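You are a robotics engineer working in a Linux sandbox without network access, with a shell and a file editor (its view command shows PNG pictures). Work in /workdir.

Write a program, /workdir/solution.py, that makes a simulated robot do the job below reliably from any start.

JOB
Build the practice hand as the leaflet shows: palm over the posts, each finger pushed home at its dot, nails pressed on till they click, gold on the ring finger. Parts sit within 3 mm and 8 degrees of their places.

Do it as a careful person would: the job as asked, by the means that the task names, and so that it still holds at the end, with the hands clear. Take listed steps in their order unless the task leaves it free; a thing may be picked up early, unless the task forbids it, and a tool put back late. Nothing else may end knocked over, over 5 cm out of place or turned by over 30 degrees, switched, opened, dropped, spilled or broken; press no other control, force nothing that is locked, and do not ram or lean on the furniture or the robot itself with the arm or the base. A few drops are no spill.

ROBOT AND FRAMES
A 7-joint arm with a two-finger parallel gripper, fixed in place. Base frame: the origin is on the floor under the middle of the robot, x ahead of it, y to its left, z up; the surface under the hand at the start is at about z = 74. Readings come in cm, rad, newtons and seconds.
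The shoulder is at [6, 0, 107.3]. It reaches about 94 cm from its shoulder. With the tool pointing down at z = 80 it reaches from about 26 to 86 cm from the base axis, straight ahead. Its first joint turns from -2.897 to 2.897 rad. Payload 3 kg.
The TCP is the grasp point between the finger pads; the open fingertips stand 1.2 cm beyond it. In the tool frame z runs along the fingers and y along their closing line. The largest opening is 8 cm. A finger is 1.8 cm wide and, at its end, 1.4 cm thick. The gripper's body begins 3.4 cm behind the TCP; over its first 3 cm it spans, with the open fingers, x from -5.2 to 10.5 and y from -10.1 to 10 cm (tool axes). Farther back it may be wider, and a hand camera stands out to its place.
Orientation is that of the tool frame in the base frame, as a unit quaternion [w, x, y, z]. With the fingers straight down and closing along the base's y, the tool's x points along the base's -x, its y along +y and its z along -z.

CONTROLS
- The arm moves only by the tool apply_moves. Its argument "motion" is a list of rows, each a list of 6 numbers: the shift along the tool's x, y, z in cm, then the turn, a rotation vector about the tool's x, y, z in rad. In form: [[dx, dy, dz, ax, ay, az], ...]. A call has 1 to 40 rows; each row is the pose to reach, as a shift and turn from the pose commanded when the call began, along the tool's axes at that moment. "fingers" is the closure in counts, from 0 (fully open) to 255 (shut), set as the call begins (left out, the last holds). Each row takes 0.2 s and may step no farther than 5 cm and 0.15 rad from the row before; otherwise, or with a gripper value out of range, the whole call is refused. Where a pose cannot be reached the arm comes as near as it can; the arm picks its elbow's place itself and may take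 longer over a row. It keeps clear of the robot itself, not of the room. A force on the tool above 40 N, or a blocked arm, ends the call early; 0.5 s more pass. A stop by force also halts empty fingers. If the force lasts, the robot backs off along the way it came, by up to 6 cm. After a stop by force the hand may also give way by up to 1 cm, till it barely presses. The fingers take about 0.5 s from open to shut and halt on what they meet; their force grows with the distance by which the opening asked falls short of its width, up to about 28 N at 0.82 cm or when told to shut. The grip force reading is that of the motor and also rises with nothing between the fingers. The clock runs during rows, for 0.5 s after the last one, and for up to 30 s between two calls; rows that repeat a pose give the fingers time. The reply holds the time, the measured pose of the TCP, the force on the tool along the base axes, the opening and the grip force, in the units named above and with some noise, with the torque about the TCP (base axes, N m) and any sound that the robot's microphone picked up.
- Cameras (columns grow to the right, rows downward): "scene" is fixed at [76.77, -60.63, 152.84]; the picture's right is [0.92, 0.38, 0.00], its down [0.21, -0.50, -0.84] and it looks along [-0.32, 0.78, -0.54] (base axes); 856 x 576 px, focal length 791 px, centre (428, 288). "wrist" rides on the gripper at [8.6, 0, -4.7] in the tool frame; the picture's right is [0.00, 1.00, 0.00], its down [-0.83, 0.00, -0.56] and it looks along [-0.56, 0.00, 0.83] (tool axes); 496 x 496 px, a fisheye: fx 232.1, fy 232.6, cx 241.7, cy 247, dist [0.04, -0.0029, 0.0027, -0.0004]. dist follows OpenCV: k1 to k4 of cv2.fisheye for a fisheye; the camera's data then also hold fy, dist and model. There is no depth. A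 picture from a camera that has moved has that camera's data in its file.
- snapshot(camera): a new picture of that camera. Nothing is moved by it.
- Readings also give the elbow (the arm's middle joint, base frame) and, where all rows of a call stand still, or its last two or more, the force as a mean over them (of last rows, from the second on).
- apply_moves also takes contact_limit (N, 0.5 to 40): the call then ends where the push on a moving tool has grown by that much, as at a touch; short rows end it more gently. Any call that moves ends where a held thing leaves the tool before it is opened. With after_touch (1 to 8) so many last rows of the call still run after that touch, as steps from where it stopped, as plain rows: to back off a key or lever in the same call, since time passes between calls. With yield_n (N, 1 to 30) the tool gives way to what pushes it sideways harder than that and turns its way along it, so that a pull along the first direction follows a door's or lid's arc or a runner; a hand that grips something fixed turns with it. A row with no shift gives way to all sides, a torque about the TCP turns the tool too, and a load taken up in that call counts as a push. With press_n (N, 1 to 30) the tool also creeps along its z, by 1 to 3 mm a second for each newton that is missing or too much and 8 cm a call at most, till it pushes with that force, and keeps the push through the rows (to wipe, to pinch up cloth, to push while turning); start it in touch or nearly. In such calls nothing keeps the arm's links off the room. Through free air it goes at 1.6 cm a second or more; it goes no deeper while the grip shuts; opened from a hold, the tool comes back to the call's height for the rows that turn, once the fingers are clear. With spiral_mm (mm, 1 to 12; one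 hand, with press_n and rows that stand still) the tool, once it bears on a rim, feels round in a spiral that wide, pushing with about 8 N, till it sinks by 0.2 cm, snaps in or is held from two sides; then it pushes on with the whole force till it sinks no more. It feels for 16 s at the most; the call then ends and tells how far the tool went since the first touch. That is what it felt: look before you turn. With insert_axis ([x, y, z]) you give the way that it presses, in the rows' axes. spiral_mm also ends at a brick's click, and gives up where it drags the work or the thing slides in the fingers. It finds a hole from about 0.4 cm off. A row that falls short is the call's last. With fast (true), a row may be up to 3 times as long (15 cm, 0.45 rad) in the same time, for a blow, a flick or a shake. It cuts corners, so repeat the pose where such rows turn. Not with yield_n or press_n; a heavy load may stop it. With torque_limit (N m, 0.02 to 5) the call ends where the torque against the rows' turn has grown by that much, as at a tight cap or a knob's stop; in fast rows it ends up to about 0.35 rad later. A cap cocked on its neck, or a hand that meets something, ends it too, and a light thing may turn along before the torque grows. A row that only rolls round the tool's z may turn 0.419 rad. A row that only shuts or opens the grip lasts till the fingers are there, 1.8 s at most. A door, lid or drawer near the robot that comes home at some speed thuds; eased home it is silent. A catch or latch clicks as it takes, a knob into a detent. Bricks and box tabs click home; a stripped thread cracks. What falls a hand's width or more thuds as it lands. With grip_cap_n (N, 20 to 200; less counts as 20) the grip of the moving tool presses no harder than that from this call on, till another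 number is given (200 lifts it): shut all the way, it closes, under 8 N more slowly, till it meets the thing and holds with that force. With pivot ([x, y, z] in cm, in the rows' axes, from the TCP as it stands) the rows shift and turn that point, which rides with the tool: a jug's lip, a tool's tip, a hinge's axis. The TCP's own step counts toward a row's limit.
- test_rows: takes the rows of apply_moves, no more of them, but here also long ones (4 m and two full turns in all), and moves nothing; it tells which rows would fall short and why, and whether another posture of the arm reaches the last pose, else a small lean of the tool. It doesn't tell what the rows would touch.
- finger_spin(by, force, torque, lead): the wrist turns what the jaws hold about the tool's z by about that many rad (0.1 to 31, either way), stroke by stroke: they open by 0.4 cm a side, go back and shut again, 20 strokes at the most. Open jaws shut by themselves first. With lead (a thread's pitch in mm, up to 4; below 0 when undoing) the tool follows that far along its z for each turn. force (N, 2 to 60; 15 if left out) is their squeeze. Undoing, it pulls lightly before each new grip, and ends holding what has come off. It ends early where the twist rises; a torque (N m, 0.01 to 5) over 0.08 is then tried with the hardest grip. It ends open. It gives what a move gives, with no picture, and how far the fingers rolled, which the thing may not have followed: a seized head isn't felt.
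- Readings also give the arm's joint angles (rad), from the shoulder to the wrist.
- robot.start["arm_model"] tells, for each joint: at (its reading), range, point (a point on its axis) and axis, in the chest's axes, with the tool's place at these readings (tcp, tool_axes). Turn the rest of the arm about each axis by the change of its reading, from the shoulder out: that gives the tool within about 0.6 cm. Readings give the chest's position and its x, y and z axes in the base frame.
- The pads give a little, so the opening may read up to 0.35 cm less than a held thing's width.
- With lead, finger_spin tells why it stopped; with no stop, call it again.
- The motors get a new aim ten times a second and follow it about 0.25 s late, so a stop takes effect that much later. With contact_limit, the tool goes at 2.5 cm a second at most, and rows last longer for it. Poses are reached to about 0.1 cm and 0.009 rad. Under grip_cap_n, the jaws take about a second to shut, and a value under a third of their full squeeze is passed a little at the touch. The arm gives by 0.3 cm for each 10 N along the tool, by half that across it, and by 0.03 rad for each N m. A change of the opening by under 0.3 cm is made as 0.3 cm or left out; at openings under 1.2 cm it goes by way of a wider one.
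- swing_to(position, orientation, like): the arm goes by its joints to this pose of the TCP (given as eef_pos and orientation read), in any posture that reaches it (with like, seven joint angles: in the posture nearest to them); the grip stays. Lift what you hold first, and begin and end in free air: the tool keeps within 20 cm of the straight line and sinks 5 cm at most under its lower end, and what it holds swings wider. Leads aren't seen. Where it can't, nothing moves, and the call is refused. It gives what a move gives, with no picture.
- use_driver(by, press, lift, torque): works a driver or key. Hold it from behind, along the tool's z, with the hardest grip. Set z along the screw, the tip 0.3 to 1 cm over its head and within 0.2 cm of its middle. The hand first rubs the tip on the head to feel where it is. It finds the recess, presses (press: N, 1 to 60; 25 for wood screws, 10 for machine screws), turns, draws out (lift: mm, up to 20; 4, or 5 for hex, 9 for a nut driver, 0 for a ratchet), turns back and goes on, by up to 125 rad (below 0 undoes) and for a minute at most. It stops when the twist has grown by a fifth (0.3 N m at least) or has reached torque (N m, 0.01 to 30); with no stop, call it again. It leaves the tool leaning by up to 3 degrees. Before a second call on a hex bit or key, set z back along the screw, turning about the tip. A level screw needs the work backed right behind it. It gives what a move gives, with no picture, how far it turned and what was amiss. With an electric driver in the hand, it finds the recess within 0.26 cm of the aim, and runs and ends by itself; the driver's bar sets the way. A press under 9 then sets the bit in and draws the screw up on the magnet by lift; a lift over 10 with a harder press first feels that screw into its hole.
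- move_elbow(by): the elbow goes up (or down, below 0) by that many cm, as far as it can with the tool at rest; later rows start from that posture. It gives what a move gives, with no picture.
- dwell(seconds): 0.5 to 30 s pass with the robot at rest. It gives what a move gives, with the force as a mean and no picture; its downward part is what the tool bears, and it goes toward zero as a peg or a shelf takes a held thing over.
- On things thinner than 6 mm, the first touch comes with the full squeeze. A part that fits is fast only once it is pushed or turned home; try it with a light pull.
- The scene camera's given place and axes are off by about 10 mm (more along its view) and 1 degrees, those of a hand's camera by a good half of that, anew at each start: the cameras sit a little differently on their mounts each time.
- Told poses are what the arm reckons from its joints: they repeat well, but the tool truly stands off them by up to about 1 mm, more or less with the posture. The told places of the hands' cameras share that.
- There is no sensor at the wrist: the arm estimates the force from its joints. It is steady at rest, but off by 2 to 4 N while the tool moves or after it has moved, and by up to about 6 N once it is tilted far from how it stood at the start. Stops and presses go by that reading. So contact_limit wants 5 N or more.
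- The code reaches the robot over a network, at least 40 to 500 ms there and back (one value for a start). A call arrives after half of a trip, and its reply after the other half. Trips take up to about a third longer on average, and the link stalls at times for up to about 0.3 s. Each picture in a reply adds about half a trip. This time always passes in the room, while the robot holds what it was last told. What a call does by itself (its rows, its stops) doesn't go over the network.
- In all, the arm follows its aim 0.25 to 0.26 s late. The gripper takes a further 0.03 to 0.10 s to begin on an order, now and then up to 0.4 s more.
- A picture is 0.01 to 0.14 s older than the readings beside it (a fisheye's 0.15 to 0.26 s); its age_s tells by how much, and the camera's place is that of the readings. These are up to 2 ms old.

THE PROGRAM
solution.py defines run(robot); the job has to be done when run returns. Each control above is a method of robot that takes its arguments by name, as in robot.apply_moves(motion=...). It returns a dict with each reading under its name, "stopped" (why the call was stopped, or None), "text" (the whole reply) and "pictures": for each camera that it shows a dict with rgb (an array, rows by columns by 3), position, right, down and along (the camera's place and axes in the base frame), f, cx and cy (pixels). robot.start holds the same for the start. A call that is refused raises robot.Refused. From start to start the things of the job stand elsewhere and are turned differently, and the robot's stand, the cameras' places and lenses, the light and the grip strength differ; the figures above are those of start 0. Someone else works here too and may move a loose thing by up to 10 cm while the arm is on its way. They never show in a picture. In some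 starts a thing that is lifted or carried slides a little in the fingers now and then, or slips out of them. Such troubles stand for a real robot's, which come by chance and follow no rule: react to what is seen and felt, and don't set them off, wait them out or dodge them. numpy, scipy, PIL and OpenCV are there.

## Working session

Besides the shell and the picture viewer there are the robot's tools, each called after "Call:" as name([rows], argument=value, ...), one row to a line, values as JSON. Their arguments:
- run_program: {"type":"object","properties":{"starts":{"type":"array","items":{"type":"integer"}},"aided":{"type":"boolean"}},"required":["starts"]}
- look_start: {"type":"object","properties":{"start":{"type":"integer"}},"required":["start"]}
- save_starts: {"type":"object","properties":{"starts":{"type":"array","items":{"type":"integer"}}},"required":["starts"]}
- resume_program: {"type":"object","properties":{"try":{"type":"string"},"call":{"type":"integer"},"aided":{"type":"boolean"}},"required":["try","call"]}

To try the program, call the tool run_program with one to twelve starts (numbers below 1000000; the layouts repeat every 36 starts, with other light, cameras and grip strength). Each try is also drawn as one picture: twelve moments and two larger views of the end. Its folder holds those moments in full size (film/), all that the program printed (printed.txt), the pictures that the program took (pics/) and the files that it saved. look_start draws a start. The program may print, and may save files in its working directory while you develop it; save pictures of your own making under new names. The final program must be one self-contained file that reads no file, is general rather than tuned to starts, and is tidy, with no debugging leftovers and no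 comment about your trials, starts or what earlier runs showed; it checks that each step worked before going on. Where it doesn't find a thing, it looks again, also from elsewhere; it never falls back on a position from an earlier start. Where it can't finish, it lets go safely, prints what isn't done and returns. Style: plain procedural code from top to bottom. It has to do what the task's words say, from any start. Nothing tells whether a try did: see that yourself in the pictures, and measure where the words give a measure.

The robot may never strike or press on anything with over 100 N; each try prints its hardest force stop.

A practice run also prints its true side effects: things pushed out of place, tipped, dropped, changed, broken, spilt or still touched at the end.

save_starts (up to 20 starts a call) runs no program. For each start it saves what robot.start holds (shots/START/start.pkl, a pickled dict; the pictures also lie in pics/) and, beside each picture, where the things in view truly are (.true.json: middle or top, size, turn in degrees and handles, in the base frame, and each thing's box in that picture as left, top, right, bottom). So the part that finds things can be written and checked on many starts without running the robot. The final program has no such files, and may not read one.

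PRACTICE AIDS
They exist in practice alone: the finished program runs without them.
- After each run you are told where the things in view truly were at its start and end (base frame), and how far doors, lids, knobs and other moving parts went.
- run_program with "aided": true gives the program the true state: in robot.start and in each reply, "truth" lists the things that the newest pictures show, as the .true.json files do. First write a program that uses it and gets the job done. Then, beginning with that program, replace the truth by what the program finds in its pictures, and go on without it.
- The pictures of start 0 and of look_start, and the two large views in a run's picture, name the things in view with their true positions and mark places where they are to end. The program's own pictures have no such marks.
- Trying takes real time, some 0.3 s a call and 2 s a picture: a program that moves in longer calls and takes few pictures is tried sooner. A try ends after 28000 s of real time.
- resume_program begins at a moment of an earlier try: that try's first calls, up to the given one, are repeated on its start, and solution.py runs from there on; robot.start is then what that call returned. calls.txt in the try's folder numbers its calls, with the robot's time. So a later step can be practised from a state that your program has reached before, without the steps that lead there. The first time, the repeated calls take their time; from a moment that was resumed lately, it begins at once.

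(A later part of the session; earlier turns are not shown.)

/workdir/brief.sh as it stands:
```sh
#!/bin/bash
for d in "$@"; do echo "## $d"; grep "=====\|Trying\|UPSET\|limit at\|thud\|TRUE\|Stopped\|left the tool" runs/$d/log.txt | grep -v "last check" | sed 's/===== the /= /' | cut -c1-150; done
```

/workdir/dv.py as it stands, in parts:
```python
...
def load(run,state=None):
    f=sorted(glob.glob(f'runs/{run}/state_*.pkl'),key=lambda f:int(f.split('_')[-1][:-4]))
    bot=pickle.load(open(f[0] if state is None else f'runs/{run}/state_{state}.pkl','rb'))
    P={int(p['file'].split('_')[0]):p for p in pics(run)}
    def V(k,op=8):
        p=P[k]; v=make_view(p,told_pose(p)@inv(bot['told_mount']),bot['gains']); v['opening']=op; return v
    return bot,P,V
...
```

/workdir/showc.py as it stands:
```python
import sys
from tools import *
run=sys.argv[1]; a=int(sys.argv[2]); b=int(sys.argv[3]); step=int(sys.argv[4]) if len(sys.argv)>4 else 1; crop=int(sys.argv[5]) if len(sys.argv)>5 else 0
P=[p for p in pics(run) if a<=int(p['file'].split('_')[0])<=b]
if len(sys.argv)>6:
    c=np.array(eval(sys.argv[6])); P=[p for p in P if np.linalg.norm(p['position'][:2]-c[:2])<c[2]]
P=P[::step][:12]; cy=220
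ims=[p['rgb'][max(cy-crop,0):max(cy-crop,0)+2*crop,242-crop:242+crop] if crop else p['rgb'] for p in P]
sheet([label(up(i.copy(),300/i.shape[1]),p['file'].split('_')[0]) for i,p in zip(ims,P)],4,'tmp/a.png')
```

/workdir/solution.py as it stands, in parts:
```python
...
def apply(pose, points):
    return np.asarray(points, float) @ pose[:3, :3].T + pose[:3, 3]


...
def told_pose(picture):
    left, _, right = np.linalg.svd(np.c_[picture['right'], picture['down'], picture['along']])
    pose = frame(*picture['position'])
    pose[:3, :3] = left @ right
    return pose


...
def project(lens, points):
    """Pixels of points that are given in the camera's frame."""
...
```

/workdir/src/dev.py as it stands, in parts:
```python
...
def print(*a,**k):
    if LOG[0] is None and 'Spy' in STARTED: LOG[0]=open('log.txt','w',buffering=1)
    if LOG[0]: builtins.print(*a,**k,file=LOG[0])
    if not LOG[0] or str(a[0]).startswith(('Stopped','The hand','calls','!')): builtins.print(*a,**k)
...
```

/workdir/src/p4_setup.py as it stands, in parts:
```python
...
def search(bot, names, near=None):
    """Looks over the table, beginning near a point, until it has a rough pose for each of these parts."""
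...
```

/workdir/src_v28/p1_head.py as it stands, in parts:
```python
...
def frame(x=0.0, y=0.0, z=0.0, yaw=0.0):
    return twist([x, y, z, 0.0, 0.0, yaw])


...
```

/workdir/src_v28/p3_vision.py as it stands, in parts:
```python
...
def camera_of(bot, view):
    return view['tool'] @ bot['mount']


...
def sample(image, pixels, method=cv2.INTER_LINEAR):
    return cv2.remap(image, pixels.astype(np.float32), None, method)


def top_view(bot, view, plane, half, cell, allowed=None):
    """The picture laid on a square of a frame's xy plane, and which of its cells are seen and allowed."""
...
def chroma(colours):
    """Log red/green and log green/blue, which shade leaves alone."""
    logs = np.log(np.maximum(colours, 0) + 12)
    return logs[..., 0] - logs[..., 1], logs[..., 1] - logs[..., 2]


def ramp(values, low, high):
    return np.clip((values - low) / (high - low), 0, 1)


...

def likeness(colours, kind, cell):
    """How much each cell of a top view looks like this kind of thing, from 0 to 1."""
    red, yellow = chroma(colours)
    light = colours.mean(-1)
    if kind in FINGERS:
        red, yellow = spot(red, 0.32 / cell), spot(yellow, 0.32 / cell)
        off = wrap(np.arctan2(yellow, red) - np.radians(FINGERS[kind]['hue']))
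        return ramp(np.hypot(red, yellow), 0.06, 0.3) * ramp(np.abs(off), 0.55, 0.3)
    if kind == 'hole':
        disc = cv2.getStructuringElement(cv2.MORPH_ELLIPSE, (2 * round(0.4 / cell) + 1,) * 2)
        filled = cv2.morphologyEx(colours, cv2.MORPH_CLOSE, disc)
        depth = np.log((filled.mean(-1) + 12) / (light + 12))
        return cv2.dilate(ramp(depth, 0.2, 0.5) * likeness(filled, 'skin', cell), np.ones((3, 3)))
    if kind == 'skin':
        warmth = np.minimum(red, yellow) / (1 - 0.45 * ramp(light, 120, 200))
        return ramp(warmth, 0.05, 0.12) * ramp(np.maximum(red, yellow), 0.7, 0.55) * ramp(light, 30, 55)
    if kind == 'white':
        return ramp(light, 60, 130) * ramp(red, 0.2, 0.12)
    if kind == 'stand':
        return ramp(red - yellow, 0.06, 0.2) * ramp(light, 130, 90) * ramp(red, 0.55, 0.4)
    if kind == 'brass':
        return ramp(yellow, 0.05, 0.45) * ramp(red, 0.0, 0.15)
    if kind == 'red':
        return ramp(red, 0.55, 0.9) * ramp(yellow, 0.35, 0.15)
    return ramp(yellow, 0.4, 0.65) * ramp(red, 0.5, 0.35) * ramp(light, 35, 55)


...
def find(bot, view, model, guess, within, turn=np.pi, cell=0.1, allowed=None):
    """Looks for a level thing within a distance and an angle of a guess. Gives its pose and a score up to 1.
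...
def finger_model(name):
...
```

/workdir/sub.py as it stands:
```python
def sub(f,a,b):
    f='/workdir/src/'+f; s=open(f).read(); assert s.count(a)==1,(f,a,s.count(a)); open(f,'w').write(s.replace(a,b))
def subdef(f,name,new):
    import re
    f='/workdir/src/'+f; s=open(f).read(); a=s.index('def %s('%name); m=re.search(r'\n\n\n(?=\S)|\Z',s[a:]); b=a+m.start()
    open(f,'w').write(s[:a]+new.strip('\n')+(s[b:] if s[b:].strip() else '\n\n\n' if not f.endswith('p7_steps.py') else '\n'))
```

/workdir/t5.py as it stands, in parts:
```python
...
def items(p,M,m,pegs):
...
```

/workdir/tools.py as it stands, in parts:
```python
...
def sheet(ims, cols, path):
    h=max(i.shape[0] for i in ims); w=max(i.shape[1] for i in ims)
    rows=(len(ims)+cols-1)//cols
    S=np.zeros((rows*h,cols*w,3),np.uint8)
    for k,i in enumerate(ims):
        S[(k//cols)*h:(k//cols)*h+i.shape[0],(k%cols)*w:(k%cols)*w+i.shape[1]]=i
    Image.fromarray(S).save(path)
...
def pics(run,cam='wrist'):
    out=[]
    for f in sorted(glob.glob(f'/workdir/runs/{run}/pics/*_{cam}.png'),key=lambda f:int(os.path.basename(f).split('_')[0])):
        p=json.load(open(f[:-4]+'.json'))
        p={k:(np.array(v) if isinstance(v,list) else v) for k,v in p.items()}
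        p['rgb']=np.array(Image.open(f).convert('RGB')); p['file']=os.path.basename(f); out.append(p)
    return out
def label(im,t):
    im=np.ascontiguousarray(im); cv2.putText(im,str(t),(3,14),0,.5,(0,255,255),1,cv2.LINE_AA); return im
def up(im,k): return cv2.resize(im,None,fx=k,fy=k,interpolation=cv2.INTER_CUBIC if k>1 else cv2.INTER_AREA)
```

```bash
cd /workdir && ./brief.sh 036_start44 036_start62 036_start39 | cut -c1-130; echo; awk '/===== the nail of the little/{f=1} f' runs/036_start44/log.txt | grep -v feel | cut -c1-140 | head -70
```

```text
## 036_start44
= palm 26 58.1
= ring finger 54 119.0
= middle finger 86 187.8
= little finger 118 255.4
= index finger 150 322.0
= thumb finger 184 397.3
= nail of the thumb finger 217 467.4
      #232 {} [56.89, 25.17, 80.01] F [0.9, -1.2, -0.6] w 0.0 row 7: the held thing left the tool; the 
Trying again: the arm did not get where it was sent (stopped in row 7: the held thing left the tool; the commanded pose is now the
= nail of the index finger 301 623.3
= nail of the middle finger 356 719.8
= nail of the ring finger 410 814.8
= nail of the little finger 466 914.5
      #481 {} [53.48, 36.62, 80.07] F [0.7, 0.2, 0.6] w 0.0 row 11: the held thing left the tool; th 
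Trying again: the arm did not get where it was sent (stopped in row 11: the held thing left the tool; the commanded pose is now th
## 036_start62
= palm 26 57.3
= ring finger 65 140.9
= middle finger 97 211.2
= little finger 129 277.7
   inspected little UPSET (28.03 58.80 75.30 | 32.7) 
      #160 {'fingers': 255.0} [48.22, 22.91, 76.83] F [-0.5, -0.3, 6.0] w 0.0 row 1: passed its limit at 40 N (the rea 
Trying again: the jaws did not get the little
Trying again: the jaws did not get the little
= index finger 206 437.3
= thumb finger 237 503.2
= nail of the thumb finger 269 572.5
= nail of the index finger 325 669.9
= nail of the middle finger 379 764.7
= nail of the ring finger 434 859.6
## 036_start39
= palm 26 51.9
= ring finger 54 108.7
= middle finger 87 172.2
= little finger 119 232.0
Trying again: the jaws met something on the way down to the little
   inspected little UPSET (38.83 66.80 74.00 | 48.5) 
   inspected little UPSET (57.97 30.37 74.00 | 34.4) 
   inspected little UPSET (57.84 29.43 74.00 | 35.1) 
   inspected little UPSET (57.88 31.25 74.00 | 47.6) 
Trying again: the jaws met something on the way down to the little
= index finger 263 516.4
= thumb finger 295 577.5
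= nail of the thumb finger 327 638.5
= nail of the index finger 382 723.2
      #440 {} [53.42, 30.81, 79.56] F [1.4, -0.9, 1.0] w 0.0 row 8: the held thing left the tool; the 
Trying again: the arm did not get where it was sent (stopped in row 8: the held thing left the tool; the commanded pose is now the
   inspected red nail 2 UPSET (51.88 30.50 75.66 | -116.1) 
   inspected red nail 2 UPSET (67.55 19.85 74.84 | -52.7) 
Trying again: the pin of the red nail 2 does not find its hole
   inspected red nail 2 UPSET (54.40 29.45 75.66 | -6.2) 
   inspected red nail 2 UPSET (67.52 19.82 74.89 | -51.7) 
= nail of the middle finger 805 1398.3
= nail of the ring finger 884 1518.4
= nail of the little finger 954 1625.6

===== the nail of the little finger 466 914.5
   elbow [22.  2. 24.] [ 1.   0.5 -0.1  2.1  0.6  0.8 -0.2]
   hand 0.8 0.91 (45.79 52.30 75.25 | 45.2) 
   finger little 0.84 0.92 (-0.04 0.01 0.05 | 2.8)
   inspect red nail 4 [0.85 0.85] (72.75 27.87 75.70 | 43.5)
   loose fit 0.98 (72.67 27.95 76.09 | 46.0 lean -1.9 -0.5)
   pin shows -0.0
   inspected red nail 4  (72.67 27.95 76.08 | 46.0) 
   plan red nail 4 cost 0.0 own 0.0 turn 0 slide 0.0 (-0.20 0.00 1.03 | -0.0) [True]
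   confirm red nail 4 1.0 (-0.01 0.03 0.00 | 1.1)
   gripped red nail 4 1.22 (0.00 0.01 0.01 | 0.1 lean 0.0 -0.1)
      #481 {} [53.48, 36.62, 80.07] F [0.7, 0.2, 0.6] w 0.0 row 11: the held thing left the tool; th 
Trying again: the arm did not get where it was sent (stopped in row 11: the held thing left the tool; the commanded pose is now the measured
   elbow [23.  4. 23.] [ 0.9  0.5 -0.3  2.   0.3  0.6 -0.1]
   hand 0.8 0.91 (45.77 52.29 75.27 | 45.2) 
   finger little 0.82 0.94 (-0.03 0.01 0.05 | 2.8)
   inspect red nail 4 [0. 0.] (53.64 36.74 75.70 | 34.7 lean 0.1 -0.0)
   search red nail 4 0.36 (57.61 43.44 75.70 | 27.5)
   search red nail 4 0.73 (56.76 42.49 75.70 | -135.6)
   inspect red nail 4 [0.28 0.55] (57.23 43.69 75.70 | 27.3)
   search red nail 4 0.45 (57.80 43.77 75.70 | 26.2)
   search red nail 4 0.75 (56.72 42.50 75.70 | -135.6)
   inspect red nail 4 [0.26 0.54] (57.24 43.74 75.70 | 27.3)
   search red nail 4 0.44 (57.80 43.74 75.70 | 24.3)
   search red nail 4 0.76 (56.75 42.49 75.70 | -135.2)
Stopped because the red nail 4 is not to be found. Not done: the nail of the little finger, the last check of the thumb finger, the last che
calls 513 pics 129 sim 1005.5 real 1733
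```

```bash
cd /workdir && awk '/===== the nail of the ring/{f=1} f' runs/036_start62/log.txt | grep -v feel | cut -c1-140 | head -70; python3 showc.py 036_start44 484 513 1 150
```

```text
===== the nail of the ring finger 434 859.6
   elbow [19.  3. 26.] [ 0.9  0.4 -0.2  2.3  0.4  0.8 -0.6]
   hand 0.8 0.85 (46.22 43.69 75.28 | 50.9) 
   finger ring 0.89 0.98 (-0.02 -0.04 0.07 | 0.9)
   inspect gold nail [0.77 0.81] (77.25 21.08 75.70 | 38.4)
   loose fit 0.96 (77.13 21.09 76.07 | 42.8 lean -2.1 -2.2)
   pin shows -0.0
   inspected gold nail  (77.13 21.09 76.05 | 42.8) 
   plan gold nail cost 0.0 own 0.0 turn 0 slide 0.0 (-0.20 0.00 1.03 | -0.0) [True]
   confirm gold nail 0.97 (-0.06 -0.02 0.00 | -0.6)
   gripped gold nail 1.23 (0.03 -0.03 0.00 | 0.6 lean -0.1 -0.1)
   hole 1.0 (-0.06 -0.03 0.00 | -0.0)
   pin 0 0 (0.06 0.10 0.41 | -0.5 lean 0.1 -0.1)
   elbow [15.  2. 29.] [ 1.2  0.2 -0.3  2.7  0.2  0.3 -0. ]
   hand 0.69 0.98 (46.22 43.68 75.26 | 50.9) 
   nail on gold nail 0.36 0.21 (0.61 0.26 0.04 | -11.0)
   hand 0.8 0.88 (46.23 43.68 75.29 | 50.9) 
   finger ring 0.9 1.0 (-0.02 -0.02 0.09 | 1.1)
   inspect gold nail [0.36 0.19] (32.33 30.49 76.96 | -115.0)
   search gold nail 0.16 (33.03 31.65 75.70 | 24.8)
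   search gold nail 0.0 (64.32 18.84 75.70 | -0.0)
   search gold nail 0.0 (17.87 56.82 75.70 | -0.0)
   search gold nail 0.17 (31.72 30.90 75.70 | -131.0)
   search gold nail 0.0 (29.97 49.51 75.70 | -0.0)
   search gold nail 0.0 (46.73 9.97 75.70 | -0.0)
   search gold nail 0.0 (12.67 37.83 75.70 | -0.0)
   search gold nail 0.15 (33.06 31.42 75.70 | 65.8)
   search gold nail 0.0 (74.45 2.80 75.70 | -0.0)
   search gold nail 0.0 (0.42 60.76 75.70 | -0.0)
   search gold nail 0.0 (77.82 25.88 75.70 | -0.0)
   search gold nail 0.0 (18.99 73.99 75.70 | -0.0)
   search gold nail 0.17 (31.90 31.15 75.70 | -146.3)
   search gold nail 0.0 (64.32 18.84 75.70 | -0.0)
   search gold nail 0.0 (17.87 56.82 75.70 | -0.0)
   search gold nail 0.13 (33.08 32.71 75.70 | 68.3)
   search gold nail 0.0 (29.97 49.51 75.70 | -0.0)
   search gold nail 0.0 (46.73 9.97 75.70 | -0.0)
   search gold nail 0.0 (12.67 37.83 75.70 | -0.0)
   search gold nail 0.14 (32.86 32.32 75.70 | 68.0)
   search gold nail 0.0 (74.45 2.80 75.70 | -0.0)
   search gold nail 0.0 (0.42 60.76 75.70 | -0.0)
   search gold nail 0.0 (77.82 25.88 75.70 | -0.0)
   search gold nail 0.0 (18.99 73.99 75.70 | -0.0)
   search gold nail 0.15 (33.03 31.67 75.70 | 24.4)
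   search gold nail 0.0 (64.32 18.84 75.70 | -0.0)
   search gold nail 0.0 (17.87 56.82 75.70 | -0.0)
   search gold nail 0.14 (31.89 30.78 75.70 | -120.7)
   search gold nail 0.0 (29.97 49.51 75.70 | -0.0)
   search gold nail 0.0 (46.73 9.97 75.70 | -0.0)
   search gold nail 0.0 (12.67 37.83 75.70 | -0.0)
   search gold nail 0.13 (32.82 32.35 75.70 | 71.4)
   search gold nail 0.0 (74.45 2.80 75.70 | -0.0)
   search gold nail 0.0 (0.42 60.76 75.70 | -0.0)
   search gold nail 0.0 (77.82 25.88 75.70 | -0.0)
   search gold nail 0.0 (18.99 73.99 75.70 | -0.0)
Stopped because the gold nail is not to be found. Not done: the nail of the ring finger, the nail of the little finger, the last check of th
calls 546 pics 155 sim 1136.4 real 1812
```

View /workdir/tmp/a.png

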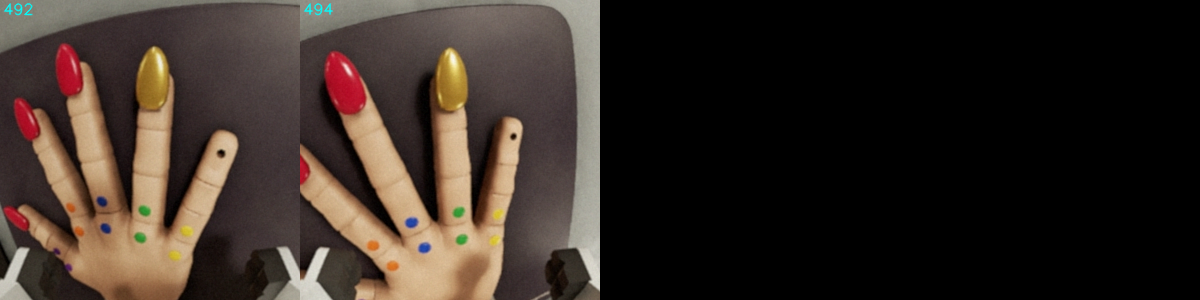

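```bash
cd /workdir && cat > showl.py <<'E'
import sys
from tools import *
# showl.py RUN x,y,z half first last : crops round a point
import solution as S
run=sys.argv[1]; c=np.array(eval(sys.argv[2]),float); half=int(sys.argv[3]); a=int(sys.argv[4]); b=int(sys.argv[5])
ims=[]
for p in pics(run):
    n=int(p['file'].split('_')[0])
    if not a<=n<=b: continue
    q=S.apply(S.inv(S.told_pose(p)),c)
    if q[2]<np.cos(.9)*np.linalg.norm(q): continue
    u,v=S.project(p,q).astype(int); im=np.pad(p['rgb'],((half,half),(half,half),(0,0)))[v:v+2*half,u:u+2*half]
    if im.shape[:2]==(2*half,2*half): ims.append(label(up(im.copy(),300/(2*half)),'%d d%.0f'%(n,np.linalg.norm(q))))
sheet(ims[:12],4,sys.argv[6] if len(sys.argv)>6 else 'tmp/a.png')
E
python3 showl.py 036_start44 57.3,43.6,74.7 60 520 900 tmp/a.png; python3 showl.py 036_start62 32.8,31.3,76.3 70 440 530 tmp/b.png; ls runs/036_start62/pics | grep png | tail -55 | tr -d '_wrist.png' | tr '\n' ' '
```

```text
436 438 445 460 462 483 485 487 489 491 493 495 502 514 516 518 520 522 524 527 529 531 533 535 537 539 541 543 546 548 550 552 554 556 558 560 562 564 567 569 571 573 575 577 579 581 583 585 588 590 592 594 596 598 600 
```

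View /workdir/tmp/a.png

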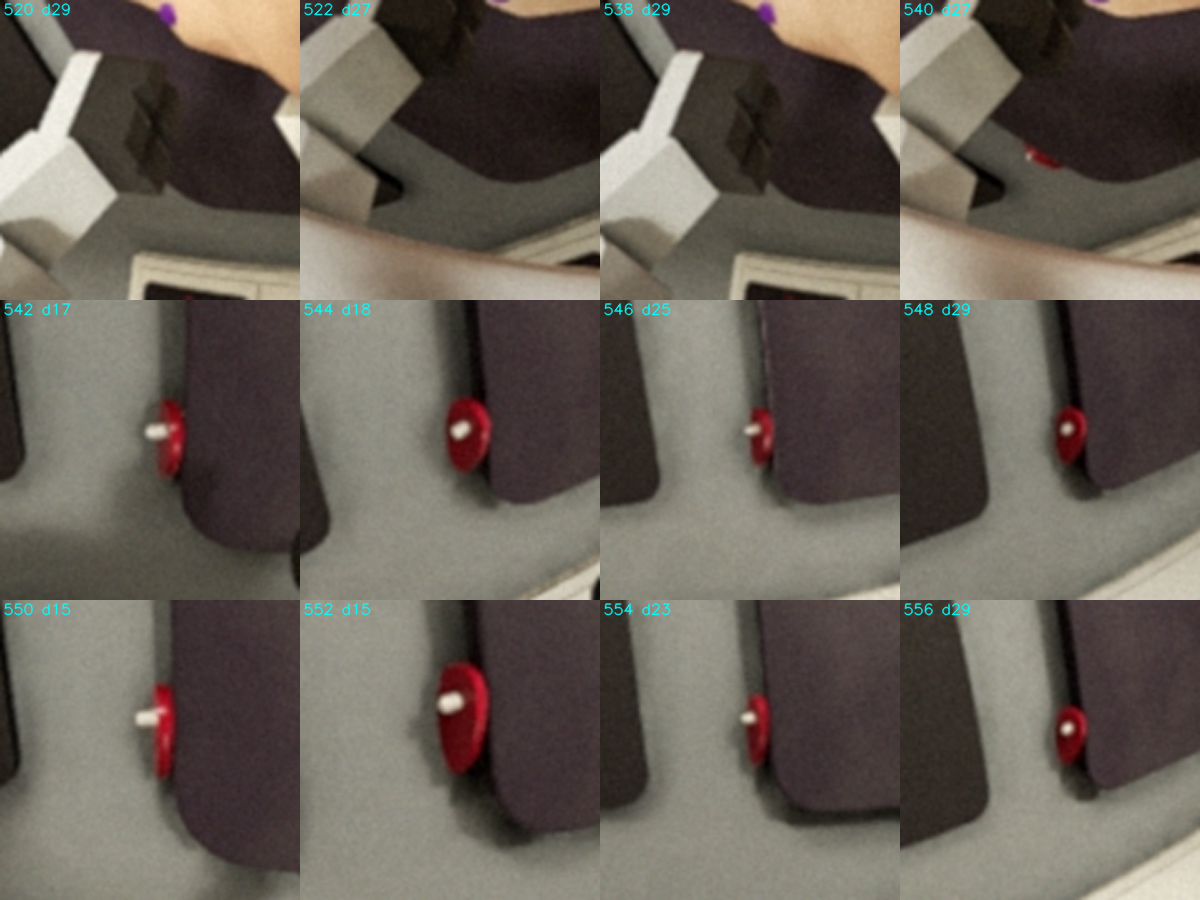

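View /workdir/tmp/b.png

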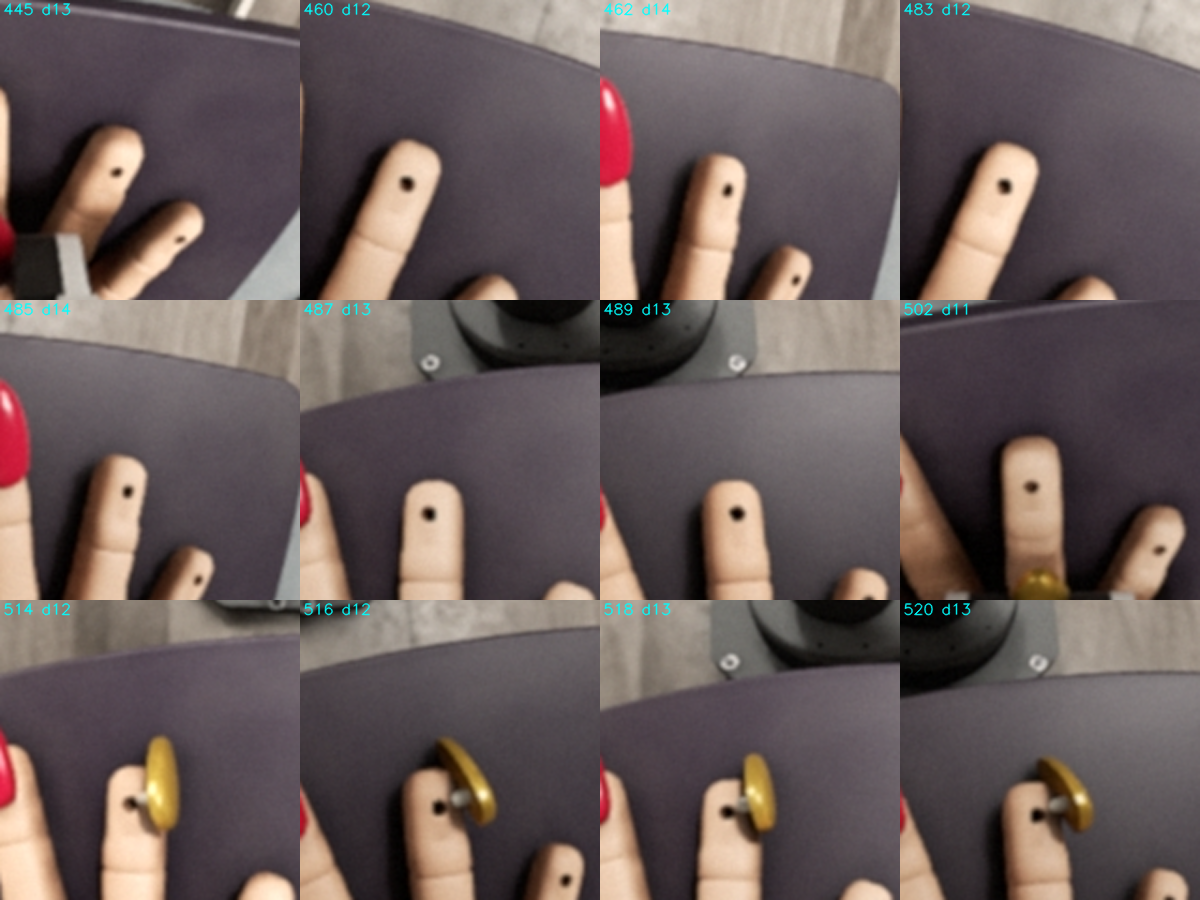

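```bash
cd /workdir && for d in runs/029_* runs/036_*; do echo -n "${d#runs/}: "; grep -h "^   pin [-0-9]" $d/log.txt | awk '{printf "%s/%s/%s%s ", $4,$5,$6,($2=="0"&&$3=="0")?"":"*"}' | tr -d '('; echo; done; echo; grep -B12 "pin 0 0 (0.06 0.10 0.41" runs/036_start62/log.txt | cut -c1-100; awk '/===== the nail of the middle/{f=1} f' runs/036_start62/log.txt | sed -n 10,24p | cut -c1-100
```

```text
029_start24: 0.04/-0.05/0.06 0.01/-0.04/0.14 -0.05/-0.00/0.12 0.04/0.03/0.13 0.05/0.07/0.18 
029_start36: 0.04/-0.07/0.14 -0.03/0.00/0.35 0.03/-0.01/0.20 -0.02/0.01/0.15 -0.04/-0.01/0.14 
029_start56: -0.02/-0.07/0.12 0.07/0.07/0.11 0.05/0.05/0.15 0.08/0.03/0.08 0.07/0.07/0.09 
029_start61: 0.08/-0.07/0.13 0.01/-0.06/0.11 0.05/-0.00/0.20 0.06/0.05/0.12 0.05/0.09/0.52 0.21/0.02/0.53* 0.12/0.23/0.39* -0.09/-0.03/0.48 0.11/-0.02/0.07* 
036_start38: 0.02/-0.06/0.17 0.08/0.02/0.13 0.10/0.04/0.14 0.07/0.06/0.13 0.01/0.06/0.24 
036_start39: -0.01/0.01/0.14 0.08/0.01/0.59 0.20/0.00/0.41* 0.12/0.17/0.33* -0.00/0.03/0.49 0.12/0.03/0.48* -0.00/0.18/0.37* -0.05/0.19/0.43* -0.22/-0.01/0.32* -0.11/-0.22/0.57* 0.05/-0.16/0.70* 0.32/-0.04/0.73* 0.27/0.23/0.68* 0.15/0.26/0.74* -0.08/0.37/0.60* -0.24/0.25/0.70* -0.36/0.06/0.70* -0.29/-0.15/0.72* -0.13/-0.37/0.68* 0.06/-0.34/0.68* 0.23/-0.23/0.64* -0.00/-0.03/0.62 0.00/-0.02/0.38 -0.00/0.01/0.11 -0.06/-0.07/0.12 -0.07/-0.07/0.14 0.04/0.02/0.25 
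036_start44: -0.02/-0.07/0.30 0.01/0.05/0.15 -0.04/-0.03/0.10 0.00/0.06/0.12 
036_start49: 0.04/-0.05/0.15 0.04/-0.04/0.20 -0.02/-0.01/0.19 0.01/0.04/0.19 0.01/0.02/0.22 
036_start62: 0.08/-0.15/0.17 0.07/-0.06/0.13 0.09/0.03/0.13 0.06/0.10/0.41 
036_start69: 0.00/-0.01/0.12 0.04/0.06/0.26 0.04/-0.02/0.11 0.09/0.02/0.15 0.09/0.08/0.20 

   loose fit 0.96 (77.13 21.09 76.07 | 42.8 lean -2.1 -2.2)
   pin shows -0.0
   inspected gold nail  (77.13 21.09 76.05 | 42.8) 
   plan gold nail cost 0.0 own 0.0 turn 0 slide 0.0 (-0.20 0.00 1.03 | -0.0) [True]
   confirm gold nail 0.97 (-0.06 -0.02 0.00 | -0.6)
   gripped gold nail 1.23 (0.03 -0.03 0.00 | 0.6 lean -0.1 -0.1)
   hole 1.0 (-0.06 -0.03 0.00 | -0.0)
      feel [-0.01  0.1   0.69] [-0.4 -0.7 -0.8] [0. 0.]
      feel [-0.05  0.12  0.59] [-1.7 -0.6  1.2] [0. 0.]
      feel [-0.01  0.11  0.48] [-1.2 -0.6  0.6] [0. 0.]
      feel [-0.02  0.12  0.46] [-1.4 -0.6  3.7] [0. 0.]
      feel [-0.03  0.11  0.41] [-1.9  0.   4.9] [0. 0.]
   pin 0 0 (0.06 0.10 0.41 | -0.5 lean 0.1 -0.1)
   confirm red nail 3 1.0 (-0.09 -0.01 0.00 | 0.1)
   gripped red nail 3 1.23 (0.10 -0.03 -0.01 | 0.4 lean -0.1 -0.0)
   hole 1.0 (-0.02 -0.01 0.00 | -0.0)
      feel [-0.02  0.12  0.69] [-1.  -1.1 -0.9] [0. 0.]
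      feel [0.01 0.13 0.61] [-0.2 -2.7 -0.3] [0. 0.]
      feel [-0.01  0.13  0.51] [-2.1 -3.4 -0.8] [0. 0.]
      feel [-0.02  0.08  0.43] [-1.8 -4.   0. ] [0. 0.]
      feel [-0.03  0.07  0.32] [-0.7 -3.  -1.3] [0. 0.]
      feel [-0.03  0.08  0.24] [-0.1 -1.9 -2. ] [0. 0.]
      feel [-0.02  0.08  0.2 ] [-0.9 -2.7  0.7] [0. 0.]
      feel [0.02 0.09 0.13] [-0.4 -2.5  1.1] [0. 0.]
   pin 0 0 (0.09 0.03 0.13 | -0.3 lean 0.1 -0.2)
   elbow [15.  2. 29.] [ 0.9  0.2 -0.2  2.7  0.2  0.3 -0.4]
   hand 0.87 0.94 (46.20 43.63 75.30 | 50.9) 
   nail on red nail 3 0.87 0.89 (0.11 0.07 0.23 | -0.0)
```

```bash
cd /workdir && grep -n "stand\|posts" runs/036_start39/log.txt | cut -c1-120; awk '/===== the little/{f=1} /===== the index f/{f=0} f' runs/036_start39/log.txt | grep -v "feel\|elbow\|palm\|loose fit" | cut -c1-130
```

```text
2:stand 0.9 (51.96 44.49 75.30 | 44.5) 
3:stand 0.92 (52.15 44.12 75.30 | 44.2) 
31:   stand by palm 0.23 (-0.62 0.24 0.00 | 4.6)
32:posts 0.56 0.89 (56.29 50.76 75.30 | 44.8) 
44:   stand by palm 0.77 (0.10 0.03 0.00 | -0.5)
===== the little finger 119 232.0
   inspect little [0.92 0.85] (38.59 66.58 74.60 | 47.0)
   inspected little  (38.47 66.55 74.65 | 48.2) 
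   plan little cost 0.4 own 0.0 turn 0 slide 0.0 (-3.28 0.00 1.55 | -0.0) [True, False, False]
   confirm little 1.0 (0.03 -0.00 0.00 | 0.2)
      #127 {'contact_limit': 8} [36.32, 64.15, 77.5] F [0.5, -0.6, 2.4] w 2.65 row 4: changed by as much as was asked;  
      #128 {'contact_limit': 8} [36.32, 64.2, 77.5] F [2.3, -0.7, 3.6] w 2.65 row 3: changed by as much as was asked;  
Trying again: the jaws met something on the way down to the little
   inspect little [0.93 0.19] (38.55 66.59 74.68 | 47.1)
   rolled little [0.96 0.68] (38.83 66.80 73.95 | 48.5)
   inspected little UPSET (38.83 66.80 74.00 | 48.5) 
   plan little cost 2.5 own 0.7 turn 0 slide 0.0 (-1.80 0.00 1.55 | -0.0) [True]
   gripped little 1.5 (-0.05 -0.03 -0.30 | -0.1 lean 0.2 -0.2)
   set down little (0.03 0.00 -0.22 | 0.1 lean -0.3 0.2)
   inspect little [0.   0.21] (57.83 31.40 74.00 | 44.8)
   rolled little [1. 1.] (57.97 30.37 74.09 | 34.4)
   inspected little UPSET (57.97 30.37 74.00 | 34.4) 
   plan little cost 5.5 own 0.7 turn 0 slide 0.0 (-1.80 0.00 1.55 | -0.0) [True]
      #162 {'contact_limit': 8} [56.54, 29.34, 76.53] F [1.3, -0.2, 1.7] w 2.67 row 4: changed by as much as was asked;  
   gripped little 1.5 (-0.04 -0.05 -0.99 | -0.0 lean 0.1 0.0)
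      #166 {'contact_limit': 5} [55.06, 31.73, 77.79] F [0.7, -1.5, 2.2] w 1.5 row 11: changed by as much as was asked; 
   set down little (0.00 0.00 -0.05 | 0.0 lean -0.1 0.0)
   inspect little [0. 0.] (57.86 31.41 74.00 | 44.9)
   rolled little [0.99 0.98] (52.95 25.99 74.13 | -144.9)
   inspected little UPSET (57.84 29.43 74.00 | 35.1) 
   plan little cost 5.5 own 0.7 turn 0 slide 0.0 (-1.80 0.00 1.55 | -0.0) [True]
   gripped little 1.43 (0.02 0.02 -1.00 | 0.2 lean -0.1 -0.1)
      #188 {'contact_limit': 5} [54.96, 31.69, 77.8] F [-0.3, -0.6, 1.8] w 1.43 row 10: changed by as much as was asked; 
   set down little (-0.02 0.02 -0.05 | -0.1 lean -0.1 0.0)
   inspect little [0.26 0.18] (56.74 31.81 74.00 | 61.7)
   rolled little [0.99 0.98] (53.85 26.84 74.09 | -132.4)
   inspected little UPSET (57.88 31.25 74.00 | 47.6) 
   plan little cost 5.5 own 0.7 turn 0 slide 0.0 (-1.80 0.00 1.55 | -0.0) [True]
   gripped little 1.5 (-0.00 0.03 -1.00 | -0.0)
      #210 {'contact_limit': 5} [55.04, 31.69, 77.77] F [-1.1, -0.7, 2.2] w 1.5 row 11: changed by as much as was asked; 
   set down little (0.02 -0.00 -0.08 | -0.1 lean 0.1 -0.1)
   inspect little [0.92 0.86] (58.17 30.70 74.00 | 41.2)
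   inspected little  (58.01 30.69 74.03 | 42.5) 
   plan little cost 5.4 own 0.7 turn 0 slide 0.0 (-1.80 0.00 1.55 | -0.0) [True, False, False]
   confirm little 1.0 (0.08 0.09 0.00 | 0.6)
   gripped little 1.35 (-0.03 -0.03 -0.93 | -0.1 lean -0.3 0.0)
      #229 {'contact_limit': 5} [42.57, 44.39, 77.99] F [0.8, -2.1, 1.1] w 1.32 row 6: changed by as much as was asked;  
      #230 {'contact_limit': 5} [42.58, 44.37, 77.95] F [0.1, -2.8, 2.6] w 1.32 row 4: changed by as much as was asked;  
   set down little (-0.07 0.01 0.16 | 0.1 lean -0.1 0.2)
   hand 0.71 0.84 (56.30 50.74 75.39 | 44.9) 
   finger little 0.74 0.88 (-3.05 0.01 -0.04 | -0.3)
   confirm little 1.0 (-0.00 -0.01 0.00 | -0.3)
   gripped little 1.32 (-0.02 0.01 -0.02 | 0.2 lean -0.4 -0.3)
   pushed little 0.11 (0.05 0.00 0.03 | -0.0 lean 0.3 -0.3) [-2.1, -1.4, 0.0]
   hand 0.88 0.87 (56.30 50.77 75.42 | 44.9) 
   finger little 0.2 0.58 (1.51 -0.21 0.39 | -16.6)
   inspect little [0.77 0.89] (47.14 46.13 75.40 | 20.8)
   inspected little  (47.06 46.12 75.32 | 22.0) 
   plan little cost 3.1 own 0.3 turn 0 slide 0.0 (-3.97 0.00 1.55 | -0.0) [True, False, False]
   confirm little 1.0 (0.03 0.04 0.00 | -0.1)
      #257 {'contact_limit': 8} [43.43, 44.69, 78.09] F [0.2, -0.5, 3.4] w 2.7 row 4: changed by as much as was asked;  
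      #258 {'contact_limit': 8} [43.4, 44.68, 78.01] F [0.6, -2.2, 2.1] w 2.7 row 3: changed by as much as was asked;  
Trying again: the jaws met something on the way down to the little
   hand 0.86 0.96 (56.32 50.75 75.38 | 44.9) 
   finger little 0.77 0.9 (0.02 -0.00 -0.01 | 0.3)
```

```bash
cd /workdir && python3 showl.py 036_start39 36.4,64.4,75.4 110 130 150 tmp/a.png; python3 showl.py 036_start39 44.5,45,76.3 110 262 290 tmp/b.png;  python3 showl.py 036_start62 25.2,57.1,75.4 110 140 165 tmp/c.png; python3 - <<'E'
from PIL import Image
import numpy as np
ims=[np.array(Image.open('/workdir/tmp/%s.png'%k))[:600 if k=='b' else 300] for k in 'abc']
Image.fromarray(np.vstack(ims)).save('/workdir/tmp/a.png')
E
awk '/===== the little/{f=1} /===== the index f/{f=0} f' runs/036_start62/log.txt | grep -v "feel\|elbow\|palm" | cut -c1-130 | head -24
```

```text
===== the little finger 129 277.7
   inspect little [0.24 0.87] (27.79 58.72 74.60 | 29.2)
   rolled little [0.83 0.96] (23.00 55.57 75.14 | -147.3)
   inspected little UPSET (28.03 58.80 75.30 | 32.7) 
   loose fit 0.96 (46.25 43.58 75.27 | 50.7 lean 0.3 0.3)
   plan little cost 0.0 own 0.0 turn 0 slide 0.0 (-3.28 0.00 1.55 | -0.0) [True]
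   gripped little 1.32 (0.03 0.00 0.04 | 0.1 lean 0.1 -0.2)
      #144 {'contact_limit': 5} [45.92, 23.24, 77.44] F [-1.3, 0.6, 1.4] w 1.35 row 2: changed by as much as was asked;  
   set down little (-0.03 -0.04 0.64 | 0.2 lean -0.4 -0.2)
   inspect little [0.94 0.93] (49.42 24.12 74.00 | 47.3)
   loose fit 1.0 (49.32 24.15 74.06 | 49.0 lean -0.0 -0.5)
   inspected little  (49.31 24.14 74.04 | 48.9) 
   plan little cost 5.3 own 0.7 turn 0 slide 0.0 (-1.80 0.00 1.55 | -0.0) [True, False, False]
   confirm little 0.91 (-0.02 0.03 0.00 | 0.5)
      #160 {'fingers': 255.0} [48.22, 22.91, 76.83] F [-0.5, -0.3, 6.0] w 0.0 row 1: passed its limit at 40 N (the rea 
   gripped little 0.0 (-0.15 0.02 -1.27 | 0.3)
Trying again: the jaws did not get the little
   inspect little [0.96 0.91] (49.54 24.06 74.01 | 45.7)
   loose fit 1.0 (49.42 24.12 74.09 | 48.0 lean -0.0 -0.2)
   inspected little  (49.42 24.12 74.08 | 48.0) 
   plan little cost 8.2 own 0.3 turn 0 slide 0.0 (-3.97 0.00 1.55 | -0.0) [True, False, False]
   confirm little 0.93 (-0.07 -0.00 0.00 | -0.0)
   gripped little 0.0 (-0.02 0.03 -1.10 | -0.2 lean -0.1 -0.0)
Trying again: the jaws did not get the little
```

View /workdir/tmp/a.png

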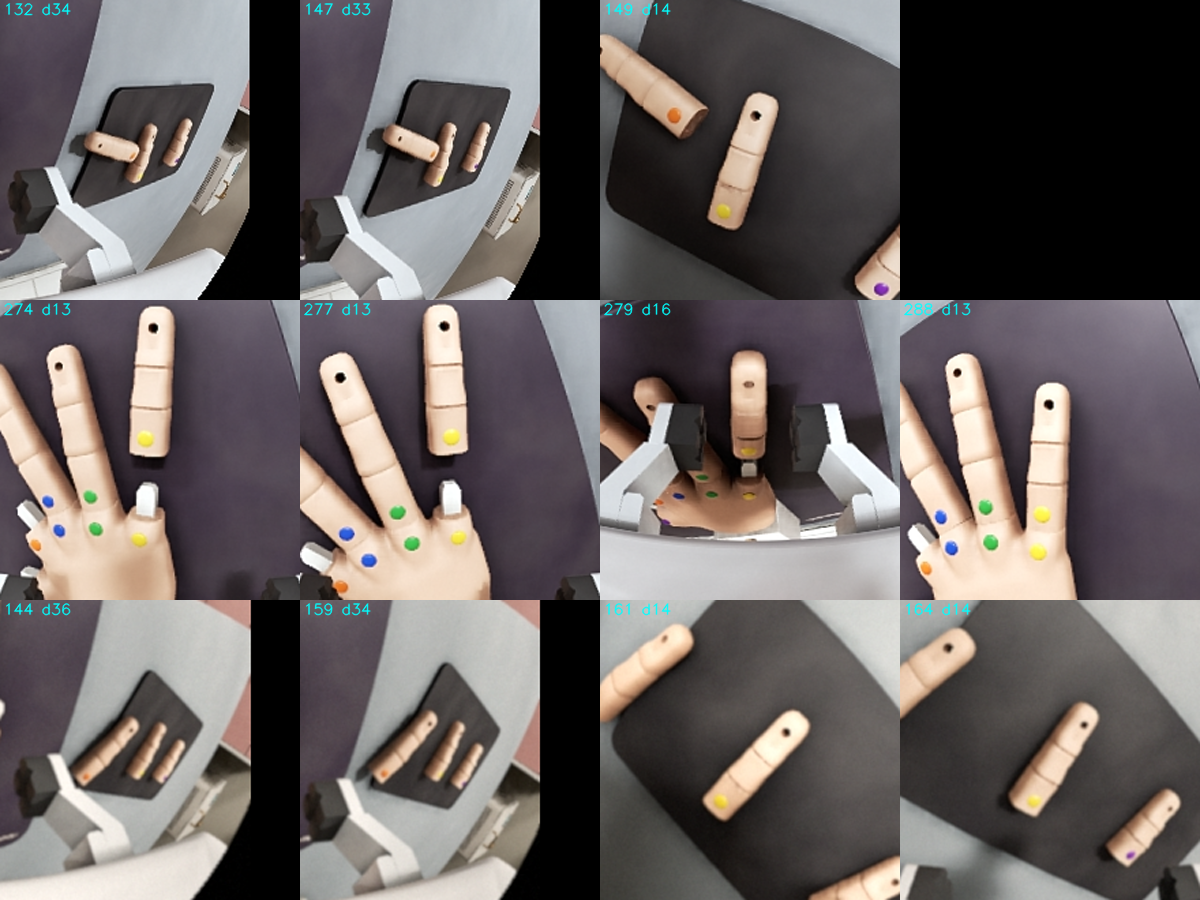

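```bash
cd /workdir && cat dv.py | head -50; grep -n "^mount" runs/036_start62/log.txt
```

```text
from tools import *
from solution import *
def load(run,state=None):
    f=sorted(glob.glob(f'runs/{run}/state_*.pkl'),key=lambda f:int(f.split('_')[-1][:-4]))
    bot=pickle.load(open(f[0] if state is None else f'runs/{run}/state_{state}.pkl','rb'))
    P={int(p['file'].split('_')[0]):p for p in pics(run)}
    def V(k,op=8):
        p=P[k]; v=make_view(p,told_pose(p)@inv(bot['told_mount']),bot['gains']); v['opening']=op; return v
    return bot,P,V
def draw(bot,v,edges,pose,k=2,box=None):
    im=up(np.uint8(np.clip(v['image'],0,255)),k); cam=inv(camera_of(bot,v))@pose
    for e in edges:
        if e['view'] is not v: continue
        for q in project(v['lens'],apply(cam,e['points'])): cv2.circle(im,tuple(np.int32((q+.5)*k)),1,(0,255,0),-1)
        for q in e['edges']: cv2.circle(im,tuple(np.int32((q+.5)*k)),1,(0,0,255),-1)
    if box: c=np.int32(project(v['lens'],apply(cam,[-.6,0,.2]))*k); c=np.maximum(c,box*k); im=im[c[1]-box*k:c[1]+box*k,c[0]-box*k:c[0]+box*k]
    return im
def bycall(run):
    calls=[int(l.split()[0]) for l in open(f'runs/{run}/calls.txt') if 'snapshot' in l and l[0].isdigit()]
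    files=sorted(int(os.path.basename(f).split('_')[0]) for f in glob.glob(f'runs/{run}/pics/*.png'))
    files=[f for f in files if f>0]
    return dict(zip(calls,files))
14:mount [ 0.011 -0.264 -1.285  0.001 -0.012  0.004] rms [0.24 0.21 0.24 0.24 0.19 0.19 0.17 0.16]
```

```bash
cd /workdir && cat > t25.py <<'E'
from dv import *
rows=[]
for run,k,pose in [('036_start62',161,frame(27.8,58.7,74.6,np.radians(32))),('036_start39',149,frame(38.47,66.55,74.6,np.radians(48))),('036_start39',151,frame(38.47,66.55,74.6,np.radians(48))),('036_start39',288,frame(47.0,46.13,75.3,np.radians(22)))]:
    bot,P,V=load(run)
    if k not in P: k=min(P,key=lambda j:abs(j-k))
    v=V(k); print(run,k,bot['gains'])
    pts=apply(pose,[(x,0.3,1.3) for x in np.linspace(-5.6,-.3,8)]); px=project(v['lens'],apply(inv(camera_of(bot,v)),pts))
    raw=sample(P[k]['rgb'].astype(np.float32),px[None])[0]; c=sample(v['image'],px[None])[0]
    print(raw.round().astype(int).tolist()); print(np.array(chroma(c)).round(2), likeness(c[None],'skin',.1).round(2))
    col,seen=top_view(bot,v,pose@frame(-3,0,1.4),5,.1)
    rows.append(np.hstack([up(np.uint8(np.clip(col,0,255)),2.5)]+[up(np.uint8(255*np.repeat(likeness(col,kind,.1)[...,None],3,2)),2.5) for kind in('skin','hole','little')]))
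    print(find(bot,v,finger_model('little'),pose,2)[1])
Image.fromarray(np.vstack(rows)).save('tmp/a.png')
E
python3 t25.py
```

```text
036_start62 161 [0.972 0.997 1.033]
[[254, 250, 226], [254, 246, 220], [255, 254, 232], [254, 233, 203], [255, 228, 200], [238, 199, 167], [231, 192, 143], [223, 181, 132]]
[[-0.01  0.01 -0.02  0.06  0.08  0.15  0.15  0.17]
 [ 0.06  0.07  0.05  0.09  0.09  0.13  0.25  0.27]] [[0.   0.   0.   0.89 1.   1.   1.   1.  ]]
0.22616316378116608
036_start39 149 [0.993 1.    1.007]
[[239, 224, 208], [235, 217, 199], [235, 220, 205], [231, 209, 190], [225, 203, 183], [176, 142, 117], [200, 167, 140], [189, 153, 106]]
[[0.06 0.07 0.06 0.09 0.09 0.18 0.16 0.19]
 [0.06 0.07 0.06 0.09 0.09 0.16 0.16 0.34]] [[0.82 1.   0.8  1.   1.   1.   1.   1.  ]]
0.9211589097976685
036_start39 152 [0.993 1.    1.007]
[[234, 218, 204], [229, 213, 197], [232, 218, 206], [220, 201, 184], [226, 210, 195], [205, 181, 162], [219, 199, 180], [219, 202, 130]]
[[0.06 0.07 0.05 0.08 0.06 0.11 0.08 0.07]
 [0.06 0.07 0.05 0.08 0.06 0.1  0.1  0.41]] [[0.77 0.98 0.6  1.   0.93 1.   1.   0.87]]
0.8391827344894409
036_start39 288 [0.993 1.    1.007]
[[255, 255, 242], [255, 248, 232], [255, 253, 240], [255, 245, 226], [255, 240, 222], [205, 169, 141], [248, 223, 200], [250, 226, 194]]
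[[-0.    0.02 -0.    0.04  0.05  0.16  0.09  0.09]
 [ 0.05  0.06  0.05  0.07  0.07  0.15  0.1   0.15]] [[0.   0.   0.   0.3  0.68 1.   1.   1.  ]]
0.4718979299068451
```

View /workdir/tmp/a.png

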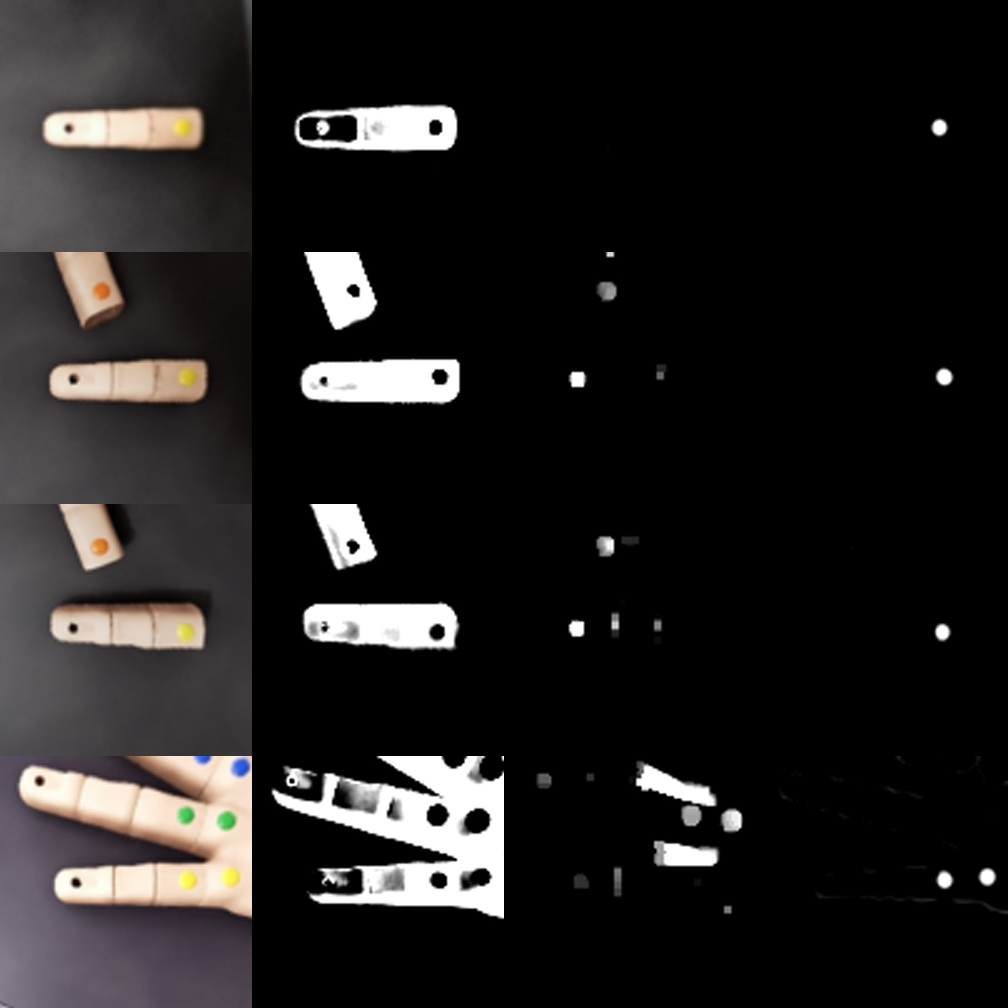

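```bash
cd /workdir && python3 - <<'E'
from sub import *
sub('p3_vision.py',"""        return ramp(warmth, 0.05, 0.12) * ramp(np.maximum(red, yellow), 0.7, 0.55) * ramp(light, 30, 55)
""","""        skin = ramp(warmth, 0.05, 0.12) * ramp(np.maximum(red, yellow), 0.7, 0.55) * ramp(light, 30, 55)
        glare = closed(skin, 0.7 / cell) * ramp(light, 160, 200)
        return np.maximum(skin, glare)
""")
sub('p3_vision.py',"""        disc = cv2.getStructuringElement(cv2.MORPH_ELLIPSE, (2 * round(0.4 / cell) + 1,) * 2)
        filled = cv2.morphologyEx(colours, cv2.MORPH_CLOSE, disc)
""","""        filled = closed(colours, 0.4 / cell)
""")
sub('p3_vision.py',"""def likeness(colours, kind, cell):""",'''def closed(values, radius):
    """Fills the dips that a disc of this radius, in cells, does not fit into."""
    return cv2.morphologyEx(values, cv2.MORPH_CLOSE, cv2.getStructuringElement(cv2.MORPH_ELLIPSE, (2 * round(radius) + 1,) * 2))


def likeness(colours, kind, cell):''')
E
./build.sh; python3 t25.py | grep "^0\.[0-9]"
cat > t26.py <<'E'
from dv import *
import re,sys
ims=[]
for run in sys.argv[1:]:
    bot,P,V=load(run)
    L=open(f'runs/{run}/log.txt').read()
    hs=[]
    for blk in L.split('   hole ')[1:]:
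        m=re.search(r'pin 0 0 \((\S+) (\S+) (\S+)',blk)
        hs.append(m.group(3) if m else '-')
    ks=[]
    for k,p in P.items():
        if k==0: continue
        v=V(k,1.2); t=v['tool']
        pt=project(v['lens'],apply(inv(bot['mount']),[(0.6,0,0.75)]))[0].astype(int)
        c=v['image'][pt[1]-2:pt[1]+3,pt[0]-2:pt[0]+3]
        red=max(likeness(c,'red',.1).mean(),likeness(c,'gold',.1).mean())
        if 79.8<t[2,3]<81.5 and red>.5: ks.append((k,pt))
    print(run,len(hs),len(ks),hs)
    for (k,pt),h in zip(ks,hs+['?']*9):
        ims.append(label(up(P[k]['rgb'][pt[1]-50:pt[1]+30,pt[0]-40:pt[0]+40].copy(),2.1),'%s %d %s'%(run[-2:],k,h)))
sheet(ims,7,'tmp/a.png')
E
python3 t26.py 036_start39 036_start62 029_start61 036_start44 029_start36
```

```text
0.9110340476036072
0.9301689267158508
0.9319894313812256
0.8259444832801819
036_start39 8 8 ['0.14', '0.59', '0.49', '0.38', '0.11', '0.12', '0.14', '0.25']
036_start62 4 4 ['0.17', '0.13', '0.13', '0.41']
029_start61 6 5 ['0.13', '0.11', '0.20', '0.12', '0.52', '0.48']
036_start44 4 4 ['0.30', '0.15', '0.10', '0.12']
029_start36 6 6 ['0.14', '-', '0.35', '0.20', '0.15', '0.14']
```

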